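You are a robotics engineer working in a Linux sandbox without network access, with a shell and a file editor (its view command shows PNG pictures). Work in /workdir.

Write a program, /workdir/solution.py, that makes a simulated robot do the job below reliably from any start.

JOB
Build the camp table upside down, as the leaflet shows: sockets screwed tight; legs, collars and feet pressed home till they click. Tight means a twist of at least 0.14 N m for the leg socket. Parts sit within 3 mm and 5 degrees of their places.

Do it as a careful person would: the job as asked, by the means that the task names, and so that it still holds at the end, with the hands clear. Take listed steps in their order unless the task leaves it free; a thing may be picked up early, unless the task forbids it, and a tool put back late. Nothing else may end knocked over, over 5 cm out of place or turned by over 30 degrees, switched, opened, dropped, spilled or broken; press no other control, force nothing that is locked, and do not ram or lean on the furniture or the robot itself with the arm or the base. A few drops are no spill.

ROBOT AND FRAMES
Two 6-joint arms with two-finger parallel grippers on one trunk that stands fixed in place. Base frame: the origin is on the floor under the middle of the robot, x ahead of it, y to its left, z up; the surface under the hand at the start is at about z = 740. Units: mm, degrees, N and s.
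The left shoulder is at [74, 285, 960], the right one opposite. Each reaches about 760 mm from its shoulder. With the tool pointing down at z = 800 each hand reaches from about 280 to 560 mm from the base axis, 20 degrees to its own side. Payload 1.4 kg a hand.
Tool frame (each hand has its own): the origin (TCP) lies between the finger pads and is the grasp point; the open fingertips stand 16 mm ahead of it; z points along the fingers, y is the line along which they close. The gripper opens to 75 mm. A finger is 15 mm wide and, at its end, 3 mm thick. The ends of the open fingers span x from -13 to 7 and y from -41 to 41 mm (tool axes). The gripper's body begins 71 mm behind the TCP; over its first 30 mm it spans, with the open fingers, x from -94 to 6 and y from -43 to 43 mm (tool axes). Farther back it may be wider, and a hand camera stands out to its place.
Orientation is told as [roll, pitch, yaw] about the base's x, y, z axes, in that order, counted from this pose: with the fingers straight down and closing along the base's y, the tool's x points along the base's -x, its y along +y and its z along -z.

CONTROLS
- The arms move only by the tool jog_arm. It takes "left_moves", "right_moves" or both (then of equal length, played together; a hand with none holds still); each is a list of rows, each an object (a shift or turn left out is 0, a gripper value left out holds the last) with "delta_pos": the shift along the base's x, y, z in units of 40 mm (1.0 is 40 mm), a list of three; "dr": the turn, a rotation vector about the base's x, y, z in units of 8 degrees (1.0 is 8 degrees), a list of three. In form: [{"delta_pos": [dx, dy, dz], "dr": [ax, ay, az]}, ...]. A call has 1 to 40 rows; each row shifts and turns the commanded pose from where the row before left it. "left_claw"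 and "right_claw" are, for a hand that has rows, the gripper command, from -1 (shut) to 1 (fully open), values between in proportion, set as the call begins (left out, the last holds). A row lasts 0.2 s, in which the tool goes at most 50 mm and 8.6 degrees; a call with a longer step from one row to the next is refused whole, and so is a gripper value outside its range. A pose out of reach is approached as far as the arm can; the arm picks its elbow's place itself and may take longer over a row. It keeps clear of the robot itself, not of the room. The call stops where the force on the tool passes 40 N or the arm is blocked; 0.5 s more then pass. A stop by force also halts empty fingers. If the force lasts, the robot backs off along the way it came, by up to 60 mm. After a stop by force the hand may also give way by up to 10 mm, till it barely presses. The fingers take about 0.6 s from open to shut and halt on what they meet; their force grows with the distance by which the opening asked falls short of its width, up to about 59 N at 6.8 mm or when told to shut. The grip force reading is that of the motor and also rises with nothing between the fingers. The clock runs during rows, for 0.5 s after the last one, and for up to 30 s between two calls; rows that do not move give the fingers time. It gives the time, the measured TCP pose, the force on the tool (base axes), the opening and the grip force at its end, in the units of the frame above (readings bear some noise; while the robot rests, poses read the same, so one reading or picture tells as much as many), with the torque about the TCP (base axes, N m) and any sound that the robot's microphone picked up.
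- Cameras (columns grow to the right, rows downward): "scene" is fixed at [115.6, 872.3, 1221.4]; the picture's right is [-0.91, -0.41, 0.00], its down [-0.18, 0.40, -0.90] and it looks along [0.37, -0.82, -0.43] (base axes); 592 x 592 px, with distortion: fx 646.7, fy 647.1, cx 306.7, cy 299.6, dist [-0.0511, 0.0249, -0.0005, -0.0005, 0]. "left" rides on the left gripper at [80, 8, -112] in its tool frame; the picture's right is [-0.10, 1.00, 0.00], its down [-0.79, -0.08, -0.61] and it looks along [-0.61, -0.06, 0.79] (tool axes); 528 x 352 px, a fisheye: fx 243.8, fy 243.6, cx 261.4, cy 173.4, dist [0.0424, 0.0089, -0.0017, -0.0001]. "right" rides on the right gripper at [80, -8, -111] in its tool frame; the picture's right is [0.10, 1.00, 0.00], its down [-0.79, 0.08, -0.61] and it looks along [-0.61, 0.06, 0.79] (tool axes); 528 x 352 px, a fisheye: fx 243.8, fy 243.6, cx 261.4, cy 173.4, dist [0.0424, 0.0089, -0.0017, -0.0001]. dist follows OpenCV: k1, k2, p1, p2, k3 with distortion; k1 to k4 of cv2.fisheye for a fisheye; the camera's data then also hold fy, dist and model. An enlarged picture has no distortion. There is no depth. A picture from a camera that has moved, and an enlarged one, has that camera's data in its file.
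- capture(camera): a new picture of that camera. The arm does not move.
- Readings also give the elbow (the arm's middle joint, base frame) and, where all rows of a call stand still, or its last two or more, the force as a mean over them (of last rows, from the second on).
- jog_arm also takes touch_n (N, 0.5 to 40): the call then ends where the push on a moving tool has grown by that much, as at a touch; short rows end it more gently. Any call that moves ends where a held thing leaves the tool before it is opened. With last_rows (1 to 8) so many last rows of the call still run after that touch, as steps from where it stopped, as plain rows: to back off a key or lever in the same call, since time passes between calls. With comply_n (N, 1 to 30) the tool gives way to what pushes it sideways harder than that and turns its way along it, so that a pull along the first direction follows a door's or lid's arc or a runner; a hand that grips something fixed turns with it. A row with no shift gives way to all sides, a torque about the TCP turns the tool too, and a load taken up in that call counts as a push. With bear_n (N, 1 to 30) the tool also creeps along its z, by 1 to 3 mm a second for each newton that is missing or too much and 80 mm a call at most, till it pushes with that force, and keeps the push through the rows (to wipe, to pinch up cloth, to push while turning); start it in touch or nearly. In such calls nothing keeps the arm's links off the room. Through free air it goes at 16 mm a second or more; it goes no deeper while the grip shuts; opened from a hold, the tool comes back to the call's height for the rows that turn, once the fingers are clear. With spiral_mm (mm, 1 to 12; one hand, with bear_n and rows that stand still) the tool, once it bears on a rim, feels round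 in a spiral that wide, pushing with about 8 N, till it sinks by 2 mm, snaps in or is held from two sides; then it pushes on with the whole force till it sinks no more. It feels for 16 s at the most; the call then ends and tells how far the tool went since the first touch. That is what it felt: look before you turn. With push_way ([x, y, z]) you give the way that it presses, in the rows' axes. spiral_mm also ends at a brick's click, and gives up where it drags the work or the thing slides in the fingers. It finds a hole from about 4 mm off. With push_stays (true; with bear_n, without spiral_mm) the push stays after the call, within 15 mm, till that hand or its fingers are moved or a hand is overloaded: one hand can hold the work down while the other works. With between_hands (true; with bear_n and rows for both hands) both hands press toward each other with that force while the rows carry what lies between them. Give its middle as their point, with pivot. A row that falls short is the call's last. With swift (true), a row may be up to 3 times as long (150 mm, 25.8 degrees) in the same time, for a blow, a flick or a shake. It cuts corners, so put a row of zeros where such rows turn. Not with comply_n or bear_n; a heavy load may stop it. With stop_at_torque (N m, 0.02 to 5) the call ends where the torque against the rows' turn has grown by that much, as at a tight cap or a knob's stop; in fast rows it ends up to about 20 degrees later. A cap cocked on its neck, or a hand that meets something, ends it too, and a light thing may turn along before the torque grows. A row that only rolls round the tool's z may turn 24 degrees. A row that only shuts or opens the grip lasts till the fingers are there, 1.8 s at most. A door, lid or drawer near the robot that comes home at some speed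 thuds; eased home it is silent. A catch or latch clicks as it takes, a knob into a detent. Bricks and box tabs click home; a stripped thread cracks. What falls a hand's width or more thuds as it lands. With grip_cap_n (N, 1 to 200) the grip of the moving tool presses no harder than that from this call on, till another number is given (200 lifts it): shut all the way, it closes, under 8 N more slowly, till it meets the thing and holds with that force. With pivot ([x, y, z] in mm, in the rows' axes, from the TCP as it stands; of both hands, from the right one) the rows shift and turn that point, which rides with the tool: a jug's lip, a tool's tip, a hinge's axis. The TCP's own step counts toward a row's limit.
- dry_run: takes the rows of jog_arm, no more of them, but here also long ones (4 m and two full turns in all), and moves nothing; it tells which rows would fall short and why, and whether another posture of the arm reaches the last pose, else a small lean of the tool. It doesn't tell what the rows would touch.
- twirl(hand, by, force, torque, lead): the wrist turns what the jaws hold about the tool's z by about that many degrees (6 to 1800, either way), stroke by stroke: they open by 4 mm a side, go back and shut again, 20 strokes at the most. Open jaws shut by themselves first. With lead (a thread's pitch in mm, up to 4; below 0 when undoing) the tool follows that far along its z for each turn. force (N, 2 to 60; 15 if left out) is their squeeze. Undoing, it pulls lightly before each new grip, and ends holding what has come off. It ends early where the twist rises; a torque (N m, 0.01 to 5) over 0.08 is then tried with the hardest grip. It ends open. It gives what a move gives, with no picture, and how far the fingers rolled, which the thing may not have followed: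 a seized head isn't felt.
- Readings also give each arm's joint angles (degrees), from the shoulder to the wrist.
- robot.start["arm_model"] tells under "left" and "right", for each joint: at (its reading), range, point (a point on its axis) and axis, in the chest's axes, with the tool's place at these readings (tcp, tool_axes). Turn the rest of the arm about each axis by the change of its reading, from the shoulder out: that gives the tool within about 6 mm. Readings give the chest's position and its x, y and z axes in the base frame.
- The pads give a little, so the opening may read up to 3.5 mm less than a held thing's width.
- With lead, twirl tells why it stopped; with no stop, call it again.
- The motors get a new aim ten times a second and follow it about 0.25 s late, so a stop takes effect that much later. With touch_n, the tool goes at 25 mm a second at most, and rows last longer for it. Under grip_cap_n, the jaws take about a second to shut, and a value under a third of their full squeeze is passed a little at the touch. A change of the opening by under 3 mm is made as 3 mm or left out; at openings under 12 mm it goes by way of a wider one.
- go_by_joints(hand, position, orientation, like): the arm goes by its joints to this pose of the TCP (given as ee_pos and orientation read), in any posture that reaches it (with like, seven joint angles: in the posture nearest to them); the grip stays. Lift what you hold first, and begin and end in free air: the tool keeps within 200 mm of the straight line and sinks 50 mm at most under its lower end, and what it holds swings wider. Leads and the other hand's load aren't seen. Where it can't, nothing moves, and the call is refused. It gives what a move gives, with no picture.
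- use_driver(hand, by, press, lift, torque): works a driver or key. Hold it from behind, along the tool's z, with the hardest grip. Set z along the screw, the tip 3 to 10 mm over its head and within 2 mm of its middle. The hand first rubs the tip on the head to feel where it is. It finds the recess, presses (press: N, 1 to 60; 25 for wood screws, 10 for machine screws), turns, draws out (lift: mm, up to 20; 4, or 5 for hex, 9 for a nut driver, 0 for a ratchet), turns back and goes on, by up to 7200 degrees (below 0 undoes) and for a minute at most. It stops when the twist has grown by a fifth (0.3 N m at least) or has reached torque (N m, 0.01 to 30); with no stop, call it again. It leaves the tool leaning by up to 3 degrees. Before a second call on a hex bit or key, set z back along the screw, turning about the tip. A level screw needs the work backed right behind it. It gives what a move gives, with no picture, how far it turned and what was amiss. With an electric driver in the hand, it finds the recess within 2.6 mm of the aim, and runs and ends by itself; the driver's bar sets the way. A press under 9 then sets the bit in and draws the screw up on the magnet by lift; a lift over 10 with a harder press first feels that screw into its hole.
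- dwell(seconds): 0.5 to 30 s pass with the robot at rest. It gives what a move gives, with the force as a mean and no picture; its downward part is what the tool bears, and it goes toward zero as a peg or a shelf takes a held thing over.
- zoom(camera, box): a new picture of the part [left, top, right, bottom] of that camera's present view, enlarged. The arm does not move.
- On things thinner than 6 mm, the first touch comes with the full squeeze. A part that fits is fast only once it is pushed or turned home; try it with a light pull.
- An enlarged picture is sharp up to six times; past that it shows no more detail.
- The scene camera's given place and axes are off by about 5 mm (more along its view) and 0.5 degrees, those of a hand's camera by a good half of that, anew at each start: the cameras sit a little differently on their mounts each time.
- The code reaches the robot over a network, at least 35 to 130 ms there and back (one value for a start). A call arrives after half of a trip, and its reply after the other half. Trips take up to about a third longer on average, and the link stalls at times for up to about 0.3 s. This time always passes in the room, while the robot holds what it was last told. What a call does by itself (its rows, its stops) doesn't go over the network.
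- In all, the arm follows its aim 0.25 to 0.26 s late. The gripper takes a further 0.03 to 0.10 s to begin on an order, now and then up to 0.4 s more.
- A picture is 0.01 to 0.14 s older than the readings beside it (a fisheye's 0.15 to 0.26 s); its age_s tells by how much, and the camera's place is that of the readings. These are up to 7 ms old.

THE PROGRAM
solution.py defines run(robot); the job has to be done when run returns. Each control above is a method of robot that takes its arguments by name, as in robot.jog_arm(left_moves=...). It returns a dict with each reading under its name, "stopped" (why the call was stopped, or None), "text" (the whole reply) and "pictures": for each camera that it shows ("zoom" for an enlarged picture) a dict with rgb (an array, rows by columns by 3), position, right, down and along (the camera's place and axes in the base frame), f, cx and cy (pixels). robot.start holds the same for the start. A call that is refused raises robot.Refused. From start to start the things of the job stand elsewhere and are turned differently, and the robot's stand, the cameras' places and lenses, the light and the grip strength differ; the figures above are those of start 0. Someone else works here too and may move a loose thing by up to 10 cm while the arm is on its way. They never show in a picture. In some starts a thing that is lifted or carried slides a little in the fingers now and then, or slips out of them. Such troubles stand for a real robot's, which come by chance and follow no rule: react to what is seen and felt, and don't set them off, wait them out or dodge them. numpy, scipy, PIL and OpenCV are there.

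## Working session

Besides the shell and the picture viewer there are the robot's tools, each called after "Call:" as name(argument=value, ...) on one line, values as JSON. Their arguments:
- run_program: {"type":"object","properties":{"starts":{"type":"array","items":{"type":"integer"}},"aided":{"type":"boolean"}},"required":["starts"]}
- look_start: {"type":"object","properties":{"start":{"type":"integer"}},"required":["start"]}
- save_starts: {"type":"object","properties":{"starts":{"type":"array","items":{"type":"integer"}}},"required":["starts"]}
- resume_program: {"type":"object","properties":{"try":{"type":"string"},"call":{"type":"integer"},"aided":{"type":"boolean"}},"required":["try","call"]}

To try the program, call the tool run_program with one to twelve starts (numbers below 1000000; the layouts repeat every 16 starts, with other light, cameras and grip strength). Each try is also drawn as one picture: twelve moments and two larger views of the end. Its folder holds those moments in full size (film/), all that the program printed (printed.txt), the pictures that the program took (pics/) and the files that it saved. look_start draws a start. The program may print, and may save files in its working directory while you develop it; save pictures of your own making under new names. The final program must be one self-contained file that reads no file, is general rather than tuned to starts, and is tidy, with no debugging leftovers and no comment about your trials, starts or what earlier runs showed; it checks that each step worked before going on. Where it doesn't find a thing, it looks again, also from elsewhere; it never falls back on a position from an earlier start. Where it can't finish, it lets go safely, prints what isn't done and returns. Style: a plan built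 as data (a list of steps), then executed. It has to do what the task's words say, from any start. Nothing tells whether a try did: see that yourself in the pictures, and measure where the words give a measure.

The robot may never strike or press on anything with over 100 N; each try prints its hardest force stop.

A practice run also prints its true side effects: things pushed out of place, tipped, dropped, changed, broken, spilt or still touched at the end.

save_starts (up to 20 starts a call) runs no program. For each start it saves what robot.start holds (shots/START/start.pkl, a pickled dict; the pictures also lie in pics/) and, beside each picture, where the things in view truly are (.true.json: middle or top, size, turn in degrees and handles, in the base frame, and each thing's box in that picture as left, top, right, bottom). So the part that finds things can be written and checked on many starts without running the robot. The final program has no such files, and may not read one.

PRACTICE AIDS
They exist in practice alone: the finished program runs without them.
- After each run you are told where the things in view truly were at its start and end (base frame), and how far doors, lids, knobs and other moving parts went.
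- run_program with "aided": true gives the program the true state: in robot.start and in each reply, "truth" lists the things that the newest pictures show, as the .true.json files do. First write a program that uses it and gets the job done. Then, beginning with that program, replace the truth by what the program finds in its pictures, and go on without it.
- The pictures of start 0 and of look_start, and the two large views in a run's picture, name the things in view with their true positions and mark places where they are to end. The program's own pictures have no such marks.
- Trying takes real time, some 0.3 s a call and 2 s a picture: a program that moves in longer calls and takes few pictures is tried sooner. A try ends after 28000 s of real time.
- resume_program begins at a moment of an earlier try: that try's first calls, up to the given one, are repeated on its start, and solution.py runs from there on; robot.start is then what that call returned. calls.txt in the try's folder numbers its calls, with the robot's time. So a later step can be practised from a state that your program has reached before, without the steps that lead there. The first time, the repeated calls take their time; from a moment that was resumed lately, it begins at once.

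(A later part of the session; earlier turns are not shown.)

```bash
cd /workdir; cat src/g_plan.py src/h_find.py
```

```text
# ---------------------------------------------------------------- grips, routes and paths

LIFT, HOVER = 34.0, 14.0
REGRIP = 1.2
CHANCE = np.random.default_rng(0)


@dataclass
class Grasp:
    """The tool's pose in a part's frame, the width held, the opening to come with, and how poor a hold it is."""
    frame: np.ndarray
    width: float
    opening: float
    cost: float


def in_view(points, width):
    """Whether the hand's camera has a free sight of these tool-frame points."""
    local = carry(inverse(EYE), points)
    framed = np.abs(np.arctan2(local[:, :2], local[:, 2:])) < np.radians([50, 37])
    free = angle((points - EYE[:3, 3]) * [1, 0, 1], UP) < (50 if width > 11 else 27)
    return framed.all(-1) & free


def rod_grasps(shape):
    """Pinches of a brace's rod, deep ones for a cradle and shallow ones for a level surface."""
    low, high, width = shape.bands[0]
    found = []
    for turn, roll, tilt, floor in itertools.product((0, 180), range(-45, 46, 15), range(-45, 46, 15), (-4.5, 1.7)):
        opening = width + (14 if abs(roll) < 20 and floor < 0 else 7)
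        tool = shift(z=5) @ spin(EX, roll) @ pointing(turn, tilt, (0, 0, 0))
        lowest = carry(tool, block((-5.6, -opening / 2 - 2.7, 0), (7, opening / 2 + 2.7, 0)))[:, 2].min()
        reach = min(7.0, (lowest - floor) / -tool[2, 2])
        grip = reach + 6 * math.tan(math.radians(abs(tilt)))
        cost = abs(roll) / 60 + abs(tilt) / 150 + 2 / max(grip, 0.1) + 1.0 * (floor > 0)
        found += [Grasp(shift(along) @ tool @ shift(z=reach - 16), width, opening, cost + abs(along) / 120)
                  for along in np.linspace(low + 16, high - 16, 5) if grip > 3]
    return found


@functools.cache
def grasps(kind):
    """A spread of pinches in which the fingers have a line of contact and touch nothing else."""
    shape = SHAPES[kind]
    if shape.rod:
        return rod_grasps(shape)
    body, sections, found = Obstacles([], shape.cylinders), np.array(FINGER)[::-1], []
    for (low, high, width), tilt in itertools.product(shape.bands, range(-140, 141, 10)):
        line = balls(np.outer(np.arange(low + 0.25, high, 0.5), UP), 0)
        cover = hand_balls(round(width + 1.5))
        fingers, rest = cover[cover[:, 3] <= 2] * [1, 1, 1, 0], cover[cover[:, 3] > 2]
        short = high - low < 25
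        heights = spaced(low - 2, high + 2, 1) if short else spaced(low + 9, high - 9, 25)
        tools = np.array([pointing(0, tilt, (0, 0, height)) @ shift(z=-depth) for height in heights for depth in (2, 6, 9.5)])
        x, _, z = np.moveaxis(carry_balls(inverse(tools), line)[..., :3], -1, 0)
        inside = np.minimum(np.minimum(16 - z, 7 - x), 0.8 * (x - np.interp(z, sections[:, 0], sections[:, 1])))
        contact = np.minimum(np.sum(np.clip((inside - 1) / 3, 0, 1) * (z > -25), -1) / 2, 14)
        placed = carry_balls(tools, fingers)
        fine = (contact > 3.4) & (body.gap(placed) > 0) & (body.gap(carry_balls(tools, rest)) > 3)
        if abs(tilt) < 70:
            fine &= placed[..., 2].min(-1) > 2.4
        tips = (tools @ shift(z=16))[:, :3, 3]
        merit = np.where(fine, contact + 0.02 * (tips[:, 2] - 5 * np.abs(tips[:, 0])), -np.inf)
        for _ in range(4):
            k = merit.argmax()
            if np.isfinite(merit[k]):
                unseen = not in_view(carry(inverse(tools[k]), [[0, 0, shape.middle[2] * short]]), width)[0]
                found.append(Grasp(tools[k], width, width + 14, 4 / contact[k] + 1.5 * unseen))
                merit[norm(tips - tips[k]) < (2.9 if short else 12)] = -np.inf
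    if kind == "socket":
        found += [Grasp(shift(*shape.middle) @ spin(EX, side) @ pointing(0, 0, (0, 0, 13)), 40, 54, 0.9) for side in (-90, 90)]
    return found


@functools.cache
def rough_grasps(kind):
    """Narrow and slanted pinches, only good for getting a part out of a tight place."""
    shape = SHAPES[kind]
    found = []
    for grasp, slant in itertools.product(grasps(kind), (0,) if shape.long else (-22, -11, 0, 11, 22)):
        frame = shift(*shape.middle) @ spin(EX, slant) @ shift(*-shape.middle) @ grasp.frame
        across = carry(inverse(frame), shape.vertices)[:, 1]
        width = np.ptp(across) if slant else grasp.width
        frame = frame @ shift(y=(across.min() + across.max()) / 2 * bool(slant))
        found.append(Grasp(frame, width, round(width + 7), grasp.cost + abs(slant) / 20))
    return found


def strain(joints, least=3.0):
    room = joint_room(joints)
    awkward = np.abs(joints[..., 4:] - [90, 0]).sum(-1) / 300 + np.maximum(0, 65 - joints[..., 2]) / 60
    return np.where(room > least, np.maximum(0, 1 - room / 18), np.inf) + awkward


class Stance:
    """A pose of a part, maybe on supports that it is slid onto, and what coming and going there costs each hand.

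    The costs, by grasp and symmetry, begin as hopeful guesses and are checked on demand.
    """

    def __init__(self, world, part, frame, rise=LIFT, supports=(), force=0.0, extra=0.0, spare=0.0, choices=None,
                 postures=PARKED):
        rise = world.mouth(supports[0])[2] - frame[2, 3] + HOVER if supports else rise
        self.world, self.part, self.frame, self.rise, self.supports = world, part, frame, rise, supports
        self.force, self.extra, self.spare, self.postures = force, extra, spare, postures
        self.grasps = choices or grasps(part.kind)
        self.tools = frame @ SHAPES[part.kind].symmetries @ np.array([grasp.frame for grasp in self.grasps])[:, None]
        self.openings = np.array([grasp.opening for grasp in self.grasps])
        heights = self.tools[..., 2, :] @ np.array([(7, 0, 16, 1), (-5.6, 0, 16, 1), (-94, 0, -63, 1), (87, 0, -120, 1)]).T
        sideways = np.abs(self.tools[..., 2, 1])
        tips = heights[..., :2].min(-1) - sideways * (self.openings[:, None] / 2 + 2.7)
        body = np.minimum(heights[..., 2] - 43 * sideways, heights[..., 3] - 19) + BOARD_THICK
        above = np.minimum(tips, body) > world.level(carry(frame, SHAPES[part.kind].middle), -20) + 1.5
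        self.costs, self.checked, self.obstacles = {}, {}, {}
        for hand in HANDS:
            self.costs[hand], self.checked[hand] = np.full(above.shape, np.inf), np.zeros(above.shape, bool)
            guess = world.belief.guess_joints(hand, np.array([self.tools[above], moved(self.tools[above], rise * UP)]))
            self.costs[hand][above] = strain(guess, -3).max(0) + extra

    def check(self, hand, indices, count=3):
        """Checks the most hopeful symmetries of these grasps for reach and clearance, also on the way up and back."""
        costs, world = self.costs[hand], self.world
        best = np.argsort(costs[indices], axis=1)[:, :count]
        rows, columns = np.repeat(indices, best.shape[1]), best.ravel()
        fresh = np.isfinite(costs[rows, columns]) & ~self.checked[hand][rows, columns]
        rows, columns = rows[fresh], columns[fresh]
        if not len(rows):
            return
        if hand not in self.obstacles:
            self.obstacles[hand] = world.obstacles(hand, [self.part], postures=self.postures)
        tools = self.tools[rows, columns]
        ways = [moved(tools, share * self.rise * UP) for share in (0, 0.5, 1)] + [tools @ shift(z=-share * BACK_OFF) for share in (0.5, 1)]
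        joints = world.belief.joints_for(hand, np.array(ways), 2)
        pressed, give = joints[0] + wind_up(hand, joints[0], -self.force * UP), lag(hand, joints[0], self.force) / MOST_LAG
        found = strain(joints, 3 + self.spare).max(0) + self.extra
        found += np.where(joint_room(pressed) > 0, give + 2 * np.maximum(0, give - 1), 3)
        least = np.full(len(rows), np.inf)
        for posture, opening in itertools.product(joints, set(self.openings[rows])):
            alive = np.isfinite(found) & (least > 1.5) & (self.openings[rows] == opening)
            if alive.any():
                gaps = world.gaps(self.obstacles[hand], hand, posture[alive], opening, spare=self.spare)
                least[alive] = np.minimum(least[alive], gaps)
        found += 0.5 * np.maximum(0, 1 - least / 10) + 1.0 * np.maximum(0, 1 - least / 4)
        costs[rows, columns] = np.where(least > 1.5, found, np.inf)
        self.checked[hand][rows, columns] = True

    def hopes(self):
        """Costs by hand, grasp and symmetry; unchecked ones count as a little worse than guessed."""
        return np.array([self.costs[hand] + 0.3 * ~self.checked[hand] for hand in HANDS])

    def best(self, hand):
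        """The cheapest cost and tool pose for one hand."""
        while True:
            hopes = self.hopes()[HANDS.index(hand)]
            g, k = np.unravel_index(hopes.argmin(), hopes.shape)
            if np.isinf(hopes[g, k]) or self.checked[hand][g, k]:
                return hopes[g, k], self.tools[g, k]
            self.check(hand, np.argsort(hopes.min(1))[:8])


@dataclass
class Move:
    """One grip; pick is the tool's pose in the part's frame."""
    hand: str
    grasp: Grasp
    pick: np.ndarray
    target: Stance


def cheapest_moves(start, stops, goals, limit=np.inf):
    """The cheapest chain of grips from a stance to a goal, by way of any stops, and its cost."""
    if not goals:
        return [], np.inf
    nodes = [start, *stops, *goals]
    own = np.array([grasp.cost for grasp in start.grasps]) + REGRIP
    own = own + start.world.whim * (CHANCE.random((2, len(own))) + CHANCE.random((2, 1)))
    hopes = np.array([node.hopes().min(-1) for node in nodes], np.float32)
    lengths = np.array([(hope + own + hopes).min((1, 2)) for hope in hopes])
    while True:
        graph = np.where(np.isfinite(lengths), lengths, 0)
        graph[-len(goals):] = 0
        costs, before = dijkstra(graph, indices=0, return_predecessors=True)
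        path = [len(nodes) - len(goals) + costs[-len(goals):].argmin()]
        if not costs[path[0]] < limit:
            return [], np.inf
        while path[0]:
            path.insert(0, before[path[0]])
        moves = []
        for i, j in zip(path, path[1:]):
            both = hopes[i] + own + hopes[j]
            h, g = np.unravel_index(both.argmin(), both.shape)
            hand, picks = HANDS[h], {k: nodes[k].hopes()[h, g].argmin() for k in (i, j)}
            if all(nodes[k].checked[hand][g, picks[k]] for k in (i, j)):
                moves.append(Move(hand, start.grasps[g], inverse(nodes[i].frame) @ nodes[i].tools[g, picks[i]], nodes[j]))
                continue
            for k in (i, j):
                nodes[k].check(hand, np.argsort(both[h])[:min(8, np.isfinite(both[h]).sum())])
                hopes[k] = nodes[k].hopes().min(-1)
                lengths[k] = lengths[:, k] = (hopes[k] + own + hopes).min((1, 2))
            break
        else:
            return moves, costs[path[-1]]


def free_spots(world, part, anchors, heading=0):
    """Level places with room around them for a part, one near each anchor and well apart."""
    shape, board = SHAPES[part.kind], world.belief.board
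    length = 2 * shape.rod or shape.height * (part.kind == "leg")
    reach = 20 if length else shape.height / 2 + 12
    offsets = spaced(-length / 2, length / 2, 25)[:, None] * (rotation(heading * UP) @ EX)
    spots = carry(board, [(x, y, 0) for x in range(-130, 131, 13) for y in range(-520, 400, 13)])
    ends = spots[:, None] + offsets[[0, len(offsets) // 2, -1]]
    spots[:, 2] = world.level(ends, reach + 4).max(1)
    spots = spots[spots[:, 2] == world.level(ends, -reach - 4).min(1)]
    obstacles = world.obstacles(skip=[part], surfaces=False)
    room = obstacles.gap(balls(spots[:, None] + offsets + 12 * UP, reach).reshape(len(spots), -1, 4))
    wide = obstacles.gap(balls(spots + 90 * UP, 60)[:, None])
    costs, chosen = np.where(room > 4, -room / 25 - wide / 50, np.inf), []
    for anchor in anchors:
        if np.isfinite(costs).any():
            chosen.append(spots[np.argmin(costs + norm((spots - anchor)[:, :2]) / 150)])
            costs[norm(spots - chosen[-1]) < 45] = np.inf
    return chosen


def stages(world, part, goal, choices=None):
    """Stances in which a part can be set down to be gripped anew."""
    shape, board, top = SHAPES[part.kind], world.belief.board, world.belief.top
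    anchors = np.array([(*xy, goal[2]) for xy in ((420, 0), (420, -220), goal[:2], (400, 120), (450, 300))])
    if shape.rod:
        frames = [board @ shift(0, y, 7) for kind, y in CRADLES if kind == part.kind]
        if part.kind == "short brace" and not world.loose("long brace"):
            frames += [top @ shift(0, y, home("long brace", 0)[2, 3] + 8.5) for y in (0, -50, 50)]
        frames += [resting(part.kind, 0, heading, spot) for heading in (0, 90, 45, 135)
                   for spot in free_spots(world, part, anchors, heading)]
    elif part.kind == "leg":
        frames = [resting(part.kind, 90, heading + turn, spot) for heading in range(0, 180, 30)
                  for spot in free_spots(world, part, anchors[:2], heading) for turn in (0, 180)]
    else:
        spots = free_spots(world, part, np.vstack([anchors] * 2))
        frames = [resting(part.kind, 0, 0, spot) for spot in spots]
        frames += [resting(part.kind, shape.tilts[1], heading, spot) for spot in spots[:2] for heading in range(0, 360, 45)]
    taken = [world.frame(other) for other in world.parts if other.kind == part.kind and other.base not in HANDS]
    places = [(frame, []) for frame in frames] + [(world.frame(cup), [cup]) for cup in world.loose("cup") if part.kind == "leg"]
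    for frame, supports in places:
        if all(norm(other[:3, 3] - frame[:3, 3]) > 20 or angle(other[:3, 2], frame[:3, 2]) > 20 for other in taken):
            yield Stance(world, part, frame, supports=supports, spare=3, choices=choices)


def route(world, part, goals):
    """The moves that take a part to one of its goals; none if there is no way."""
    start = Stance(world, part, world.frame(part))
    moves, cost = cheapest_moves(start, [], goals)
    if goals and cost > 4.5:
        longer, _ = cheapest_moves(start, list(stages(world, part, goals[0].frame[:3, 3])), goals, cost - 0.5)
        moves = longer or moves
    return moves


def havens(world, part, choices=None):
    """Stances in which a part is out of the way; a leg waits best in a socket."""
    sockets = [other for other in world.parts if other.kind == "socket" and other.done and not world.fitted("leg", other.slot)]
    if part.kind == "leg" and sockets:
        return [Stance(world, part, world.belief.top @ home("leg", socket.slot), supports=[socket]) for socket in sockets]
    return [stance for stance in stages(world, part, world.middle(part), choices)
            if norm(stance.frame[:3, 3] - world.middle(part)) > 80]


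def rough_move(world, part):
    """A move that gets a part out of a tight place, if there is one."""
    choices = rough_grasps(part.kind)
    moves, _ = cheapest_moves(Stance(world, part, world.frame(part), choices=choices), [], havens(world, part, choices))
    return moves[0] if moves else None


def blocker(world, part):
    """One of the fewest loose things that keep a part from being taken, if it can be moved itself."""
    near = sorted((other for kind in STOCK for other in world.loose(kind) if other is not part),
                  key=lambda other: norm((world.middle(other) - world.middle(part))[:2]))[:4]
    for group in (group for count in (1, 2, 3) for group in itertools.combinations(near, count)):
        start = Stance(world.without(group), part, world.frame(part))
        if any(start.best(hand)[0] < 2.5 + len(group) for hand in HANDS):
            for other in group:
                if route(world, other, havens(world, other)):
                    return other
    return None


def firmest_move(world, part):
    """The grip that suits best for pressing a part where it stands."""
    start, goal = (Stance(world, part, world.frame(part), 0, force=25) for _ in range(2))
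    moves, _ = cheapest_moves(start, [], [goal])
    if not moves:
        raise Setback(f"the {part.kind} can't be gripped where it stands")
    return moves[0]


def longest_stroke(world, part, frame):
    """The hand, the grasp and the clockwise run of spins, in degrees, that turn a socket best."""
    upper = {round(angle(grasp.frame[:3, 2], -UP)): replace(grasp, opening=44) for grasp in grasps(part.kind)[::-1]
             if grasp.frame[2, 3] > 25 and grasp.frame[0, 2] >= 0 and grasp.frame[2, 2] < -0.45}
    stance, best = Stance(world, part, frame, 5, spare=3, choices=list(upper.values()), postures=WATCHING), (0.0, None)
    for hand in HANDS:
        stance.check(hand, np.arange(len(upper)), 36)
        for (tilt, grasp), costs in zip(upper.items(), stance.costs[hand]):
            for first, count in itertools.product(range(36), range(4, 19)):
                merit = np.sum(1.3 - costs[(first - np.arange(count)) % 36]) * (1 - tilt / 120)
                if merit > best[0]:
                    best = (merit, (hand, grasp, 10.0 * (first - np.arange(count))))
    if not best[0]:
        raise Setback("there is no room to turn the socket")
    return best[1]


def joint_span(start, end):
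    """About how far the hand travels between two postures, in mm."""
    return norm((end - start) * [9, 8, 6, 4, 3.5, 2.5])


def find_path(world, hand, goal, width, load, margin):
    """Joint waypoints to a goal posture, by way of raised postures where the straight way is blocked."""
    start, obstacles = world.arms[hand].joints, world.obstacles(hand)
    ends = np.array([start, goal])
    tight = world.gaps(obstacles, hand, ends, width, load) - 1.5

    @functools.cache
    def free(i, j):
        samples = np.linspace(nodes[i], nodes[j], 2 + int(joint_span(nodes[i], nodes[j]) / 12))
        needed = np.minimum(margin, (tight + 0.15 * joint_span(ends, samples[:, None])).min(-1))
        return all((world.gaps(obstacles, hand, samples[k::4], width, load) >= needed[k::4]).all()
                   for k in range(min(4, len(samples))))

    tools = world.belief.tool(hand, ends)
    lifts = [np.array([0, -a, -b, c, 0, 0]) for a, b, c in ((12, 0, 6), (25, 0, 12), (25, 20, 30), (45, -10, 20))]
    near = [[joints + lift for lift in lifts]
            + [world.belief.joints_for(hand, moved(tool, up * UP - back * unit((tool[:3, 3] - MOUNT[hand]) * [1, 1, 0])), 2)
               for up, back in ((40, 0), (90, 0), (150, 0), (40, 60), (110, 70), (200, 80))]
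            + [world.belief.joints_for(hand, tool @ shift(z=-70), 2)] for joints, tool in zip(ends, tools)]
    nodes = [start, goal] + [joints for side in near for joints in side if joint_room(joints) > 1]
    nodes += list(np.clip(CHANCE.normal(ends.mean(0) - [0, 25, 5, 0, 0, 0], [20, 15, 20, 25, 20, 30], (12, 6)),
                          JOINT_LOW + 5, JOINT_HIGH - 5))
    nodes = np.array(nodes)
    usable = np.r_[True, True, world.gaps(obstacles, hand, nodes[2:], width, load) > min(margin, tight.min() + 5)]
    lengths = np.where(usable & usable[:, None], joint_span(nodes, nodes[:, None]) + 40, np.inf)
    while True:
        _, before = dijkstra(np.where(np.isfinite(lengths), lengths, 0), indices=1, return_predecessors=True)
        if before[0] < 0:
            return None
        path = [0]
        while path[-1] != 1:
            path.append(before[path[-1]])
        blocked = next((edge for edge in zip(path, path[1:]) if not free(*edge)), None)
        if blocked is None:
            return nodes[path[1:]]
        lengths[blocked], lengths[blocked[::-1]] = np.inf, np.inf


def viewpoints(world, hand, targets, distance, seen_from=(), skip=(), beside=None):
    """Postures from which a hand's camera has a free view of some points, best first.

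    The view is steep, or from the side where it is to watch the arm beside it at work.
    """
    target = np.mean(targets, 0)
    turns = np.array([pointing(heading, tilt, (0, 0, 0)) for heading in range(-120, 121, 15) for tilt in range(-15, 96, 10)])
    rays = np.concatenate([turns[:, :3, :3] @ rotation(-a * EY)[:, 2] for a in (12, 27)] * 4)
    ranges = np.repeat(distance * np.array([1, 1.25, 1.5, 1.8]), len(rays) // 4)
    eyes = target - rays * ranges[:, None]
    turns = np.concatenate([turns] * 8)
    joints = world.belief.joints_for(hand, moved(turns, eyes - turns[:, :3, :3] @ EYE[:3, 3]), 2)
    costs = (strain(joints) + np.abs(angle(rays, -UP) - (60 if beside else 0)) / 40 + ranges / distance
             + np.abs(joints[:, 4:] - [90, 0]).sum(-1) / 200 + joint_span(joints, world.arms[hand].joints) / 1500)
    for eye in seen_from:
        costs += 2 * np.maximum(0, 1 - angle(rays, target - eye) / 30)
        if beside:
            costs += 1.5 * np.abs(unit(rays[:, :2]) @ unit((target - eye)[:2])) ** 2 / len(seen_from)
    order = np.argsort(costs)[:min(400, np.isfinite(costs).sum())]
    order = order[world.gaps(world.obstacles(hand, postures=None if beside else PARKED), hand, joints[order], OPEN) > 20][:80]
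    things = world.obstacles(skip=skip, surfaces=False)
    for point in targets if len(order) else ():
        sights = point + (eyes[order] - point)[:, None] * np.linspace(0.08, 1, 30)[:, None]
        hidden = things.gap(balls(sights, 12).reshape(-1, 30, 4)) < 0
        if beside:
            cover = np.vstack([carry_balls(beside.tool, hand_balls(round(beside.width))), link_balls(beside.hand, beside.joints)])
            hidden |= (cdist(sights.reshape(-1, 3), cover[:, :3]) < cover[:, 3] + 9).reshape(len(order), -1).any(1)
        costs[order] += 1.5 * hidden
    return list(joints[order[np.argsort(costs[order])]])
# ---------------------------------------------------------------- finding loose parts

FAIR_FIT = {"socket": 0.58, "leg": 0.5, "long brace": 0.55, "short brace": 0.55, "collar": 0.45, "foot": 0.68}
SURVEY = [(-40, -280), (-60, -440), (-165, -130), (120, -470), (190, -300), (-165, -330), (-150, -530), (-165, 60),
          (0, 0), (60, -540), (200, -420), (-165, 250), (0, 300), (140, 100), (0, 480), (220, 330), (-160, 480)]


def disc(diameter):
    return cv2.getStructuringElement(cv2.MORPH_ELLIPSE, (diameter, diameter))


def suspects(world, view):
    """Places where something unknown stands out from the table, clearest first, with the kinds it may be."""
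    xs, ys = np.arange(TABLE_LOW[0] + 4, 330, 2.0), np.arange(TABLE_LOW[1] + 10, TABLE_HIGH[1], 2.0)
    ground = carry(world.belief.board, np.stack(np.broadcast_arrays(xs[:, None], ys[None], 4.0), -1))
    pixels, rays = view.project(ground), ground - view.frame[:3, 3]
    colour = view.sample(view.image, pixels)
    seen = (view.sample(view.hidden, pixels, 1) == 0) & (angle(rays, -UP) < 52) & (angle(rays, view.frame[:3, 2]) < 55)
    light = np.log(colour.max(-1) + 10) * seen
    darkness = cv2.morphologyEx(light.astype(np.float32), cv2.MORPH_BLACKHAT, disc(27)) / 0.3 * greyness(colour)
    on_wood = cv2.morphologyEx(np.where(seen, tint(colour, "blue"), 9).astype(np.float32), cv2.MORPH_TOPHAT, disc(19))
    cues = [(tint(colour, "blue") - 0.4, ["collar"]), (tint(colour, "orange") - 0.9, ["leg"]),
            (np.maximum(darkness, on_wood * greyness(colour)), ["socket", "foot"]), (darkness, ["long brace", "short brace"])]
    found = []
    for cue, kinds in cues:
        cue = cv2.morphologyEx((cue * seen).astype(np.float32), cv2.MORPH_OPEN, disc(3))
        cue = cv2.GaussianBlur(cue, (0, 0), 2.0)
        for i, j in np.argwhere((cue > 0.4) & (cue == cv2.dilate(cue, disc(19)))):
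            near = (slice(max(i - 9, 0), i + 10), slice(max(j - 9, 0), j + 10))
            found.append((cue[i, j], np.average(ground[near], (0, 1), cue[near].clip(0) ** 2), kinds))
    return [entry[1:] for entry in sorted(found, key=lambda entry: -entry[0])]


def leans(kind, frame):
    return min(abs(angle(frame[:3, 2], UP) - tilt) for tilt in SHAPES[kind].tilts) > 7


def refine(world, view, kind, frame):
    """Fits a part from a close guess, which first sinks along the line of sight till it rests on something."""
    sight = carry(frame, SHAPES[kind].middle) - view.frame[:3, 3]
    tries = (moved(frame, sight / sight[2] * rise) for rise in range(-18, 19))
    frame = next((low for low in tries if world.rest(kind, low, -1.5)[2, 3] < low[2, 3] + 0.5), frame)
    tilt = 6 if leans(kind, frame) else 0.7
    return fit_shape([view], SHAPES[kind].pieces, world.rest(kind, frame, -1.5), doubt([tilt, tilt, 4], [1.5, 1.5, 0.8]),
                     SHAPES[kind].middle)


def lying_at(world, kind, point, tilts):
    """Poses in which a part may lie if its most striking place is at a point."""
    shape = SHAPES[kind]
    striking = np.array([shape.rod, 0, min(shape.middle[2], 44)])
    frames = [resting(kind, tilt, heading, point) for tilt in tilts
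              for heading in (range(0, 360, 3 if shape.long else 12) if tilt % 180 or shape.rod else [0])]
    return [(kind, world.rest(kind, moved(frame, frame[:3, :3] @ (shape.middle - striking)))) for frame in frames]


def identify(world, view, point, kinds):
    """The kind and fit that best explain what lies at a point, in any pose that it can rest in."""
    def fits(candidates, count):
        chosen = []
        for _, kind, frame in search(view, candidates, 28):
            if len(chosen) < count and all(kind != other or angle(frame[:3, 2], known[:3, 2]) > 25 for other, known in chosen):
                chosen.append((kind, frame))
        return [(kind, refine(world, view, kind, frame)) for kind, frame in chosen]

    def merit(entry):
        kind, fit = entry
        return fit.quality + 0.1 * (kind == "socket") + 0.05 * (fit.frame[2, 2] > 0.9) - 0.06 * leans(kind, fit.frame)

    found = fits([guess for kind in kinds for guess in lying_at(world, kind, point, SHAPES[kind].tilts)], 4)
    if world.level(point, 30) != world.level(point, -30) and not SHAPES[kinds[0]].long:
        found += fits([guess for kind in kinds for guess in lying_at(world, kind, point, (20, 40, 60, 78, 112, 128))], 2)
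    return max(found, key=merit)


def shown(view, kind, frame):
    """The share of a part that a picture shows."""
    return view.sees(carry(frame, SHAPES[kind].vertices)).mean()


def refit(world, view, part):
    """Fits a known part anew: a loose one may lie a little aside, a fitted one may sit too high."""
    shape, before = SHAPES[part.kind], world.frame(part)
    if part.slot is not None:
        seat = world.belief.top @ home(part.kind, part.slot)
        play = world.mouth(world.fitted(*supports_of(part.kind, part.slot)[0]))[2] - seat[2, 3]
        fits = [fit_shape([view], shape.pieces, moved(seat, rise * UP), doubt([0.3, 2 if shape.rod else 0.3, 0.3], [0.8, 0.8, 3], seat[:3, :3]))
                for rise in np.arange(1, play, 8)]
        return max(fits, key=lambda fit: fit.quality)
    if shape.long:
        return fit_shape([view], shape.pieces, before, doubt([0.7, 0.7, 2], [2.5, 2.5, 0.7]), shape.middle)
    middle = world.middle(part)
    turns = (-12, -6, 0, 6, 12) if before[2, 2] < 0.99 else (0,)
    guesses = [(part.kind, pose(at=middle) @ spin(UP, turn) @ moved(before, -middle)) for turn in turns]
    return refine(world, view, part.kind, search(view, guesses, 10)[0][2])
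```

```bash
cd /workdir; cat src/i_skills.py
```

```text
# ---------------------------------------------------------------- the work

THREAD = 1080.0
LIGHT_GRIP = 9.0
ATTEMPTS = 6


@dataclass(frozen=True)
class Step:
    kind: str
    slot: int
    action: str


class Builder:
    def __init__(self, robot):
        pictures = robot.start["pictures"]
        seats = {hand: inverse(read_pose(robot.start, hand)) @ camera_pose(pictures[hand]) for hand in HANDS}
        self.link, self.belief = Link(robot), Belief(seats)
        self.arms = {hand: Arm(self.link, hand, self.belief) for hand in HANDS}
        self.world = World(self.belief, self.arms)
        self.last_seen, self.clicks_counted = None, 0

    # ---- getting about

    def other(self, arm):
        return self.arms["left" if arm.hand == "right" else "right"]

    def nearer_arm(self, point):
        return self.arms["left" if point[1] > 60 else "right"]

    def travel(self, arm, joints):
        self.park(self.other(arm))
        self.drive(arm, joints)

    def drive(self, arm, joints):
        part = self.world.held(arm.hand)
        for margin in (18, 12, 7):
            path = find_path(self.world, arm.hand, joints, arm.width, part and (part.kind, part.local), margin)
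            if path is not None:
                return arm.follow(path, 2 * margin)
        raise Setback(f"no clear path for the {arm.hand} arm")

    def park(self, arm, postures=PARKED):
        if norm(arm.joints - postures[arm.hand]) > 8:
            self.drive(arm, postures[arm.hand])

    def back_off(self, arm):
        arm.aim, arm.grasp = arm.reading, None
        arm.slide(self.world.standoff(arm.hand, arm.tool))

    # ---- looking

    def look(self, arm, view=None):
        """Corrects the belief from a picture, a wide one unless given, allowing for the top having been pushed."""
        view, belief = view or arm.capture(), self.belief
        state, covariance = belief.state.copy(), belief.covariance.copy()
        self.world.mask(view)
        for pushed in (0, 5, 15, 15):
            belief.loosen("top", pushed * np.array([0.3, 1, 1]))
            if belief.observe(view, arm.hand, arm.joints):
                return view
            if pushed == 15 and (top := find_top([view], BOARD_HEIGHT)) is not None:
                belief.state[belief.slots["top"]] = top[:3]
        belief.state, belief.covariance = state, covariance
        return view

    def watch(self, arm):
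        """Has the other hand see where this one has pushed the top; returns how far it was turned clockwise."""
        watcher, before = self.other(arm), self.belief.value("top")[0]
        self.belief.loosen("top", [1.5, 3, 3])
        self.look(watcher, watcher.zoom(carry(self.belief.top, block((*-TOP_HALF, 0), (*TOP_HALF, 0)))))
        return before - self.belief.value("top")[0]

    def lookouts(self, arm, targets, distance, count, eyes=(), skip=(), beside=None):
        """Takes a hand's camera to several views of some points and yields each wide picture."""
        eyes = list(eyes)
        for _ in range(count):
            for joints in viewpoints(self.world, arm.hand, targets, distance, eyes, skip, beside)[:3]:
                try:
                    (self.drive if beside else self.travel)(arm, joints)
                except Setback:
                    continue
                view = self.look(arm)
                eyes.append(view.frame[:3, 3])
                yield view
                break

    def close_up(self, arm, points, skip):
        view = arm.zoom(points)
        self.world.mask(view, skip, view.distance(np.mean(points, 0)) + 5)
        return view

    def get_bearings(self):
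        """Finds the top, and calibrates both arms and their cameras against it."""
        scene = self.link.reply["pictures"]["scene"]
        views = [View(scene, camera_pose(scene))] + [arm.capture() for arm in self.arms.values()]
        for arm in self.arms.values():
            if find_top(views, BOARD_HEIGHT) is None:
                arm.follow([WATCHING[arm.hand]], 20)
                views.append(arm.capture())
        if (top := find_top(views, BOARD_HEIGHT)) is None:
            raise Setback("the table top can't be found")
        self.belief.begin(top)
        for arm in self.arms.values():
            self.look(arm)
        for hand, arm in self.arms.items():
            middle = self.belief.top[:3, 3] + (0, -60 * SIDE[hand], 0)
            fits = [arm.find_fingers() for _ in self.lookouts(arm, [middle], 260, 4)]
            if not any(fit.quality > 0.45 for fit in fits):
                raise Setback(f"the {hand} fingers don't stand out in the pictures")
            self.belief.eyes[hand] = inverse(max(fits, key=lambda fit: fit.quality).frame) @ self.belief.seats[hand]

    def missing(self, kinds):
        return [kind for kind in kinds if sum(part.kind == kind for part in self.world.parts) < STOCK[kind]]

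    def inspect(self, arm, view, focus=None):
        """Notes the missing parts that a wide picture shows; returns what may be one as (quality, place, eye).

        A fair fit is enough at the focus, which has been seen before.
        """
        world, doubts = self.world, []
        for point, kinds in suspects(world, view):
            if not self.missing(kinds) or world.room(balls(point, 0)) < 5 or len(doubts) > 8:
                continue
            close = view if SHAPES[kinds[0]].long else self.close_up(arm, point + block((-44, -44, -12), (44, 44, 20)), ())
            kind, fit = identify(world, close, point, kinds)
            middle, share = carry(fit.frame, SHAPES[kind].middle), shown(close, kind, fit.frame)
            seen_before = focus is not None and norm((middle - focus)[:2]) < 25
            if not self.missing([kind]) or world.room(carry_balls(fit.frame, part_balls(kind))) < -3:
                continue
            if fit.quality > FAIR_FIT[kind] + 0.13 * (not seen_before) and share > (0.5 if seen_before else 0.85):
                world.parts.append(Part(kind))
                world.put(world.parts[-1], fit.frame)
            else:
                doubts.append((fit.quality, middle, view.frame[:3, 3]))
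        return doubts

    def survey(self, kinds):
        """Looks over the table, then again at whatever was in doubt, until all parts of these kinds are known."""
        def look_at(target, eyes=(), focus=None):
            for arm in (self.nearer_arm(target), self.other(self.nearer_arm(target))):
                for view in self.lookouts(arm, [target], 220, 1, eyes) if self.missing(kinds) else ():
                    return self.inspect(arm, view, focus)
            return []

        places, doubts = [carry(self.belief.board, (x, y, 0)) for x, y in SURVEY], []
        if self.last_seen is not None:
            near = np.r_[self.last_seen[:2], BOARD_HEIGHT]
            places, self.last_seen = sorted([near, *places], key=lambda place: norm(place - near)), None
        for first, last in ((0, 6), (6, None)):
            for place in places[first:last]:
                doubts += look_at(place)
            for quality, place, eye in sorted(doubts, key=lambda entry: -entry[0])[:6]:
                if quality > 0.45 and self.world.room(balls(place, 0)) > 5:
                    look_at(place, [eye], place)
            doubts = []

    def remeasure(self, arm, part):
        """Measures a part again from where the camera is; returns whether it was seen well."""
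        world, shape = self.world, SHAPES[part.kind]
        around = carry(world.frame(part), shape.vertices[::12])
        around = np.vstack([around + step for step in block((-9, -9, -4), (9, 9, 4 if part.slot is None else 25))])
        view = self.close_up(arm, around, [part] + (part.slot is not None) * world.stack(part))
        fit = refit(world, view, part)
        seen = fit.quality > FAIR_FIT[part.kind] - 0.12 and shown(view, part.kind, fit.frame) > 0.25
        if seen:
            world.put(part, fit.frame)
        return seen

    def confirm(self, arm, part):
        """Makes sure with a hand's camera, from several sides if need be, that a part is in its place; else forgets it."""
        world = self.world
        self.belief.loosen("top", [1, 2, 2])
        here = [self.look(arm)] * int(in_view(carry(inverse(arm.tool), [world.middle(part)]), arm.width)[0])
        views = self.lookouts(arm, [world.middle(part)], 220, 2, [view.frame[:3, 3] for view in here], world.stack(part))
        if not any(self.remeasure(arm, part) for _ in itertools.chain(here, views)):
            self.last_seen = world.middle(part) if self.last_seen is None else self.last_seen
            world.parts.remove(part)
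            raise Setback(f"a {part.kind} isn't where it should be")

    def measure_hold(self, arm, part):
        """Measures how a part sits in the fingers, where it may have slid or swung."""
        shape, tool, before = SHAPES[part.kind], arm.tool, self.world.frame(part)
        view = self.close_up(arm, carry(before, shape.vertices[::12]), [part])
        covariance = doubt([0.3, 3, 0.3], [0.7, 0.3, 0.7], tool[:3, :3]) + doubt(0, [0, 0, 2.5])
        fit = fit_shape([view], shape.pieces, before, covariance, inverse(part.local)[:3, 3])
        self.world.put(part, fit.frame, arm.hand)

    def gauge(self, arm, part, supports):
        """Measures a held part against what it goes on, with the other hand's camera as a second eye."""
        world, shape, shots = self.world, SHAPES[part.kind], []

        def shoot(viewer):
            for support in supports:
                if in_view(carry(inverse(viewer.tool), [world.mouth(support)]), viewer.width)[0]:
                    around = world.mouth(support) + block((-20, -20, -20), (20, 20, 40))
                    shots.append((self.close_up(viewer, around, [part, *world.stack(support)]), support))

        mouths = np.array([world.mouth(support) for support in supports])
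        eyes = [carry(arm.tool, EYE[:3, 3])] if in_view(carry(inverse(arm.tool), mouths), arm.width).any() else []
        for k, _ in enumerate(self.lookouts(self.other(arm), mouths, 230, 4, eyes, [part, *supports], arm)):
            for viewer in [self.other(arm)] + [arm] * (k == 0):
                shoot(viewer)
            views = []
            for view, support in shots:
                found = anchored(view.without(shape.pieces, world.frame(part), 3), SHAPES[support.kind], world.frame(support))
                if found:
                    found.hidden = view.hidden
                    views.append(found)
            fit = fit_shape(views, shape.pieces, world.frame(part), doubt(1.5, 2.5), rounds=4)
            spread = np.linalg.eigvalsh(fit.covariance[3:5, 3:5])[-1] + np.radians(shape.rod) ** 2 * fit.covariance[2, 2]
            if fit.quality > 0.5 and spread < (0.55 + 0.15 * k) ** 2:
                world.put(part, fit.frame, arm.hand)
                return
        raise Setback(f"the {part.kind} and its seat can't be made out")

    # ---- handling

    def grasp(self, part, move):
        """Comes up to a part, measures it again if it is loose, and closes the fingers on it."""
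        arm, grasp, world = self.arms[move.hand], move.grasp, self.world
        arm.grip(grasp.opening)
        standoff = inverse(world.frame(part)) @ world.standoff(arm.hand, world.frame(part) @ move.pick)
        for doubted in (False, True):
            self.travel(arm, self.belief.joints_for(arm.hand, world.frame(part) @ standoff))
            self.look(arm)
            if part.slot is not None or self.remeasure(arm, part) or doubted:
                break
            self.confirm(arm, part)
        arm.grasp, tool = grasp, world.frame(part) @ move.pick
        arm.slide(world.frame(part) @ standoff @ shift(z=14), 2.5)
        arm.slide(tool, 1.5)
        error = (inverse(arm.tool) @ tool)[:3, 3]
        part.refuge = (part.base, part.local, part.slot)
        part.base, part.local = arm.hand, shift(*error * (1, 0, 1)) @ inverse(move.pick)
        arm.pinch(SHAPES[part.kind].squeeze)
        return arm

    def hold_of(self, arm, part):
        return [replace(arm.grasp, frame=inverse(part.local))]

    def place(self, arm, part, stance):
        """Carries a held part to a stance and lowers it there; returns the tool's pose at which it is all down."""
        world, base = self.world, self.world.ground(stance.frame)
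        cost, tool = Stance(world, part, stance.frame, supports=stance.supports, force=stance.force,
                            choices=self.hold_of(arm, part)).best(arm.hand)
        if np.isinf(cost):
            raise Setback(f"the {part.kind} can't be put there as it is held")
        local = inverse(world.base(base)) @ tool @ part.local

        def above(height):
            return moved(world.base(base) @ local, height * UP) @ inverse(part.local)

        self.travel(arm, self.belief.joints_for(arm.hand, above(stance.rise)))
        part.refuge = (base, local, stance.supports[0].slot if stance.supports else None)
        self.look(arm)
        self.measure_hold(arm, part)
        mouth = stance.rise - HOVER
        for attempt in range(4 if stance.supports else 0):
            if attempt == 3:
                raise Setback(f"the {part.kind} didn't go on")
            arm.slide(above(stance.rise), 2.5)
            self.gauge(arm, part, stance.supports)
            arm.slide(above(mouth + 3.5), 1.3)
            if arm.seek(above(mouth)):
                part.slot = stance.supports[0].slot
                break
            arm.ease()
            self.belief.loosen("top", [0.7, 2, 2])
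        else:
            arm.slide(above(5), 2.0)
        arm.lower(above(0), THREAD / 300 if part.kind == "socket" and stance.supports else -1)
        return above(0)

    def release(self, arm, part, frame):
        """Lets go of a part, which comes to rest at this pose, and backs off."""
        arm.ease()
        arm.grip(arm.grasp.opening)
        self.world.put(part, frame)
        self.back_off(arm)

    def carry_out(self, part, move):
        """Picks a part up and lowers it onto the move's target; returns the arm and the tool's pose there."""
        arm = self.grasp(part, move)
        arm.slide(moved(arm.tool, LIFT * UP))
        return arm, self.place(arm, part, move.target)

    def shift_aside(self, part, move):
        arm, seat = self.carry_out(part, move)
        self.release(arm, part, seat @ part.local)

    def make_room(self, parts):
        """Gets one of some parts that can't be taken out into the open, or else moves what is in its way."""
        for part in parts:
            if move := rough_move(self.world, part):
                return self.shift_aside(part, move)
        for part in parts:
            if other := blocker(self.world, part):
                return self.shift_aside(other, route(self.world, other, havens(self.world, other))[0])
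        raise Setback(f"no {parts[0].kind} can be reached")

    def goals(self, part, step):
        frame = self.belief.top @ home(step.kind, step.slot)
        supports = [self.world.fitted(*support) for support in supports_of(step.kind, step.slot)]
        return [Stance(self.world, part, moved(frame, short * UP), supports=supports, force=16 * (step.action == "press"),
                       extra=short / 25) for short in ((0, 20, 40) if step.action == "thread" else (0,))]

    def deliver(self, step):
        """Starts a part on its seat, regripping and making room as needed; ends holding it there."""
        world, target = self.world, (self.belief.top @ home(step.kind, step.slot))[:3, 3]
        order = {part: norm(world.middle(part) - target) + 200 * world.whim * CHANCE.random() for part in world.parts}
        for _ in range(10):
            if not world.loose(step.kind):
                self.survey([step.kind])
            parts = sorted(world.loose(step.kind), key=lambda part: order.get(part, 0))
            if not parts:
                raise Setback(f"no {step.kind} can be found")
            routes = ((part, route(world, part, self.goals(part, step))) for part in parts)
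            part, moves = next(((part, moves) for part, moves in routes if moves), (None, []))
            if len(moves) == 1:
                return part, *self.carry_out(part, moves[0])
            if moves:
                order[part] = -1
                self.shift_aside(part, moves[0])
            else:
                self.make_room(parts)
        raise Setback(f"no grip takes the {step.kind} to its place")

    def left_on(self, step):
        """The part that an earlier attempt has left on its seat, if any."""
        part = self.world.fitted(step.kind, step.slot)
        if part:
            self.confirm(self.nearer_arm(self.world.middle(part)), part)
        return part

    # ---- fastening

    def screw(self, step):
        """Spins a socket down with fingers that slip once it is seated, then tightens it till the top turns along."""
        world, part, seat = self.world, self.left_on(step), home(step.kind, step.slot)
        if part is None:
            part, arm, _ = self.deliver(step)
            self.release(arm, part, self.belief.top @ seat @ shift(z=THREAD / 300))
            self.confirm(self.other(arm), part)
        part.local = seat @ shift(z=max(0.0, THREAD - part.turned) / 300)
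        origin = world.frame(part)[:3, 3]
        hand, grasp, spins = longest_stroke(world, part, pose(at=origin))
        arm = self.arms[hand]

        def tools(turns):
            return pose(at=world.frame(part)[:3, 3]) @ spin(UP, spins[0] - turns) @ grasp.frame

        arm.grip(grasp.opening)
        self.travel(arm, self.belief.joints_for(hand, world.standoff(hand, tools(0))))
        self.park(self.other(arm), WATCHING)
        self.look(arm)
        arm.grasp, squeeze, most = grasp, LIGHT_GRIP, part.turned + 2 * THREAD
        while not part.done:
            if part.turned > most:
                raise Setback("the socket doesn't get tight")
            arm.slide(tools(0), 2.0)
            arm.pinch(squeeze)
            run = np.linspace(0, spins[0] - spins[-1], 2 + int((spins[0] - spins[-1]) / 7.5))
            homeward = np.clip(0.6 * (origin - world.frame(part)[:3, 3]), -4, 4) * (1, 1, 0)
            turned = arm.twist(moved(tools(run), np.outer(run / run[-1], homeward)))
            arm.grip(grasp.opening)
            part.turned += turned
            part.local = seat @ shift(z=max(0.0, THREAD - part.turned) / 300)
            self.watch(arm)
            arm.play(arm.reading_for(tools(run[run < turned + 4][::-1])))
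            if part.turned > THREAD + 60:
                arm.slide(tools(0), 2.0)
                arm.pinch()
                for turn in range(8, 37, 4):
                    arm.play([arm.pushing(tools(turn), 1.5)])
                    part.done = self.watch(arm) > 1.5
                    if part.done:
                        break
                arm.play([arm.reading_for(tools(turn))], rest=0)
                arm.grip(grasp.opening)
                squeeze = min(squeeze + 2, 2 * LIGHT_GRIP)
        self.back_off(arm)

    def press(self, step):
        """Presses a part home, harder and harder till it clicks."""
        part = self.left_on(step)
        if part is None:
            part, arm, seat = self.deliver(step)
        else:
            arm = self.grasp(part, firmest_move(self.world, part))
            seat = arm.tool
        part.done = self.link.clicks > self.clicks_counted or arm.press(seat)
        self.release(arm, part, self.belief.top @ home(step.kind, step.slot))
        if not part.done:
            raise Setback(f"the {part.kind} didn't click")

    def thread(self, step):
        """Slides a brace down two legs."""
        world, part, seat = self.world, self.left_on(step), home(step.kind, step.slot)

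        def stuck():
            ends = carry(inverse(seat) @ part.local, np.outer([-1, 1], EX) * SHAPES[part.kind].rod)
            return ends[:, 2].max() > 4

        if part is None or stuck():
            if part is None:
                part, arm, _ = self.deliver(step)
            else:
                arm = self.grasp(part, firmest_move(world, part))
                arm.lower(self.belief.top @ seat @ inverse(part.local), -1)
            self.release(arm, part, self.belief.top @ seat)
            self.confirm(self.other(arm), part)
            if stuck():
                raise Setback(f"the {part.kind} is stuck on the legs")
        part.local, part.done = seat, True

    # ---- the whole job

    def put_away(self, arm, part):
        """Sets a held part down in the handiest place, if need be just as it is held."""
        world, hold, frame = self.world, self.hold_of(arm, part), self.world.frame(part)
        options = list(stages(world, part, world.middle(part), hold))
        options += [Stance(world, part, world.rest(part.kind, moved(frame, spot - world.middle(part))), extra=3, choices=hold)
                    for spot in free_spots(world, part, [world.middle(part)] * 3)]
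        stance = min(options, key=lambda stance: stance.best(arm.hand)[0] + world.whim * CHANCE.random())
        self.release(arm, part, self.place(arm, part, stance) @ part.local)

    def free_hand(self, arm):
        """Has a hand let go of what it holds, or see where that has got to if it has slipped out."""
        part = self.world.held(arm.hand)
        arm.ease()
        if part and not arm.holding:
            self.last_seen = self.world.middle(part)
            part.base, part.local, part.slot = part.refuge
            self.release(arm, part, self.world.frame(part))
            self.confirm(arm, part)
        elif part and part.slot is None:
            arm.slide(moved(arm.tool, 15 * UP))
            self.put_away(arm, part)
        elif part:
            self.release(arm, part, self.world.frame(part))
        elif arm.grasp:
            arm.grip(arm.grasp.opening)
            self.back_off(arm)

    def recover(self):
        """Frees both hands after a setback, and looks for what has gone missing."""
        for arm in list(self.arms.values()) * 4:
            if arm.grasp:
                self.attempt(self.free_hand, arm)
        self.belief.loosen("top", [1.5, 3, 3])
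        if self.last_seen is not None:
            self.attempt(self.survey, STOCK)

    def attempt(self, action, *arguments):
        try:
            action(*arguments)
        except Setback as setback:
            print(f"Setback: {setback}.")
            return False
        return True

    def perform(self, step):
        self.clicks_counted = self.link.clicks
        getattr(self, step.action)(step)

    def build(self, plan):
        """Works through the plan, kind by kind; a step that fails is put off and tried another way."""
        for _, steps in itertools.groupby(plan, lambda step: step.kind):
            waiting = [(step, 0) for step in steps]
            while waiting:
                step, failures = waiting.pop(0)
                if failures == ATTEMPTS:
                    return
                self.world.whim = 0.4 * failures
                if not self.attempt(self.perform, step):
                    waiting.append((step, failures + 1))
                    self.recover()

    def finish(self, plan):
        """Takes the hands out of the way and tells what isn't done."""
        for arm in self.arms.values():
            if not self.world.held(arm.hand):
                self.attempt(self.park, arm)
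        undone = [step for step in plan if not getattr(self.world.fitted(step.kind, step.slot), "done", False)]
        print("Not done: " + ", ".join(f"{step.kind} at corner {step.slot}" for step in undone) if undone else "The table is built.")


PLAN = ([Step("socket", slot, "screw") for slot in (1, 3, 0, 2)]
        + [Step("leg", slot, "press") for slot in (1, 0, 3, 2)]
        + [Step("long brace", slot, "thread") for slot in (0, 2)]
        + [Step("short brace", slot, "thread") for slot in (0, 1)]
        + [Step("collar", slot, "press") for slot in (1, 0, 3, 2)]
        + [Step("foot", slot, "press") for slot in (1, 0, 3, 2)])


def run(robot):
    builder = Builder(robot)
    if builder.attempt(builder.get_bearings):
        builder.attempt(builder.survey, STOCK)
        builder.build(PLAN)
    builder.finish(PLAN)
```

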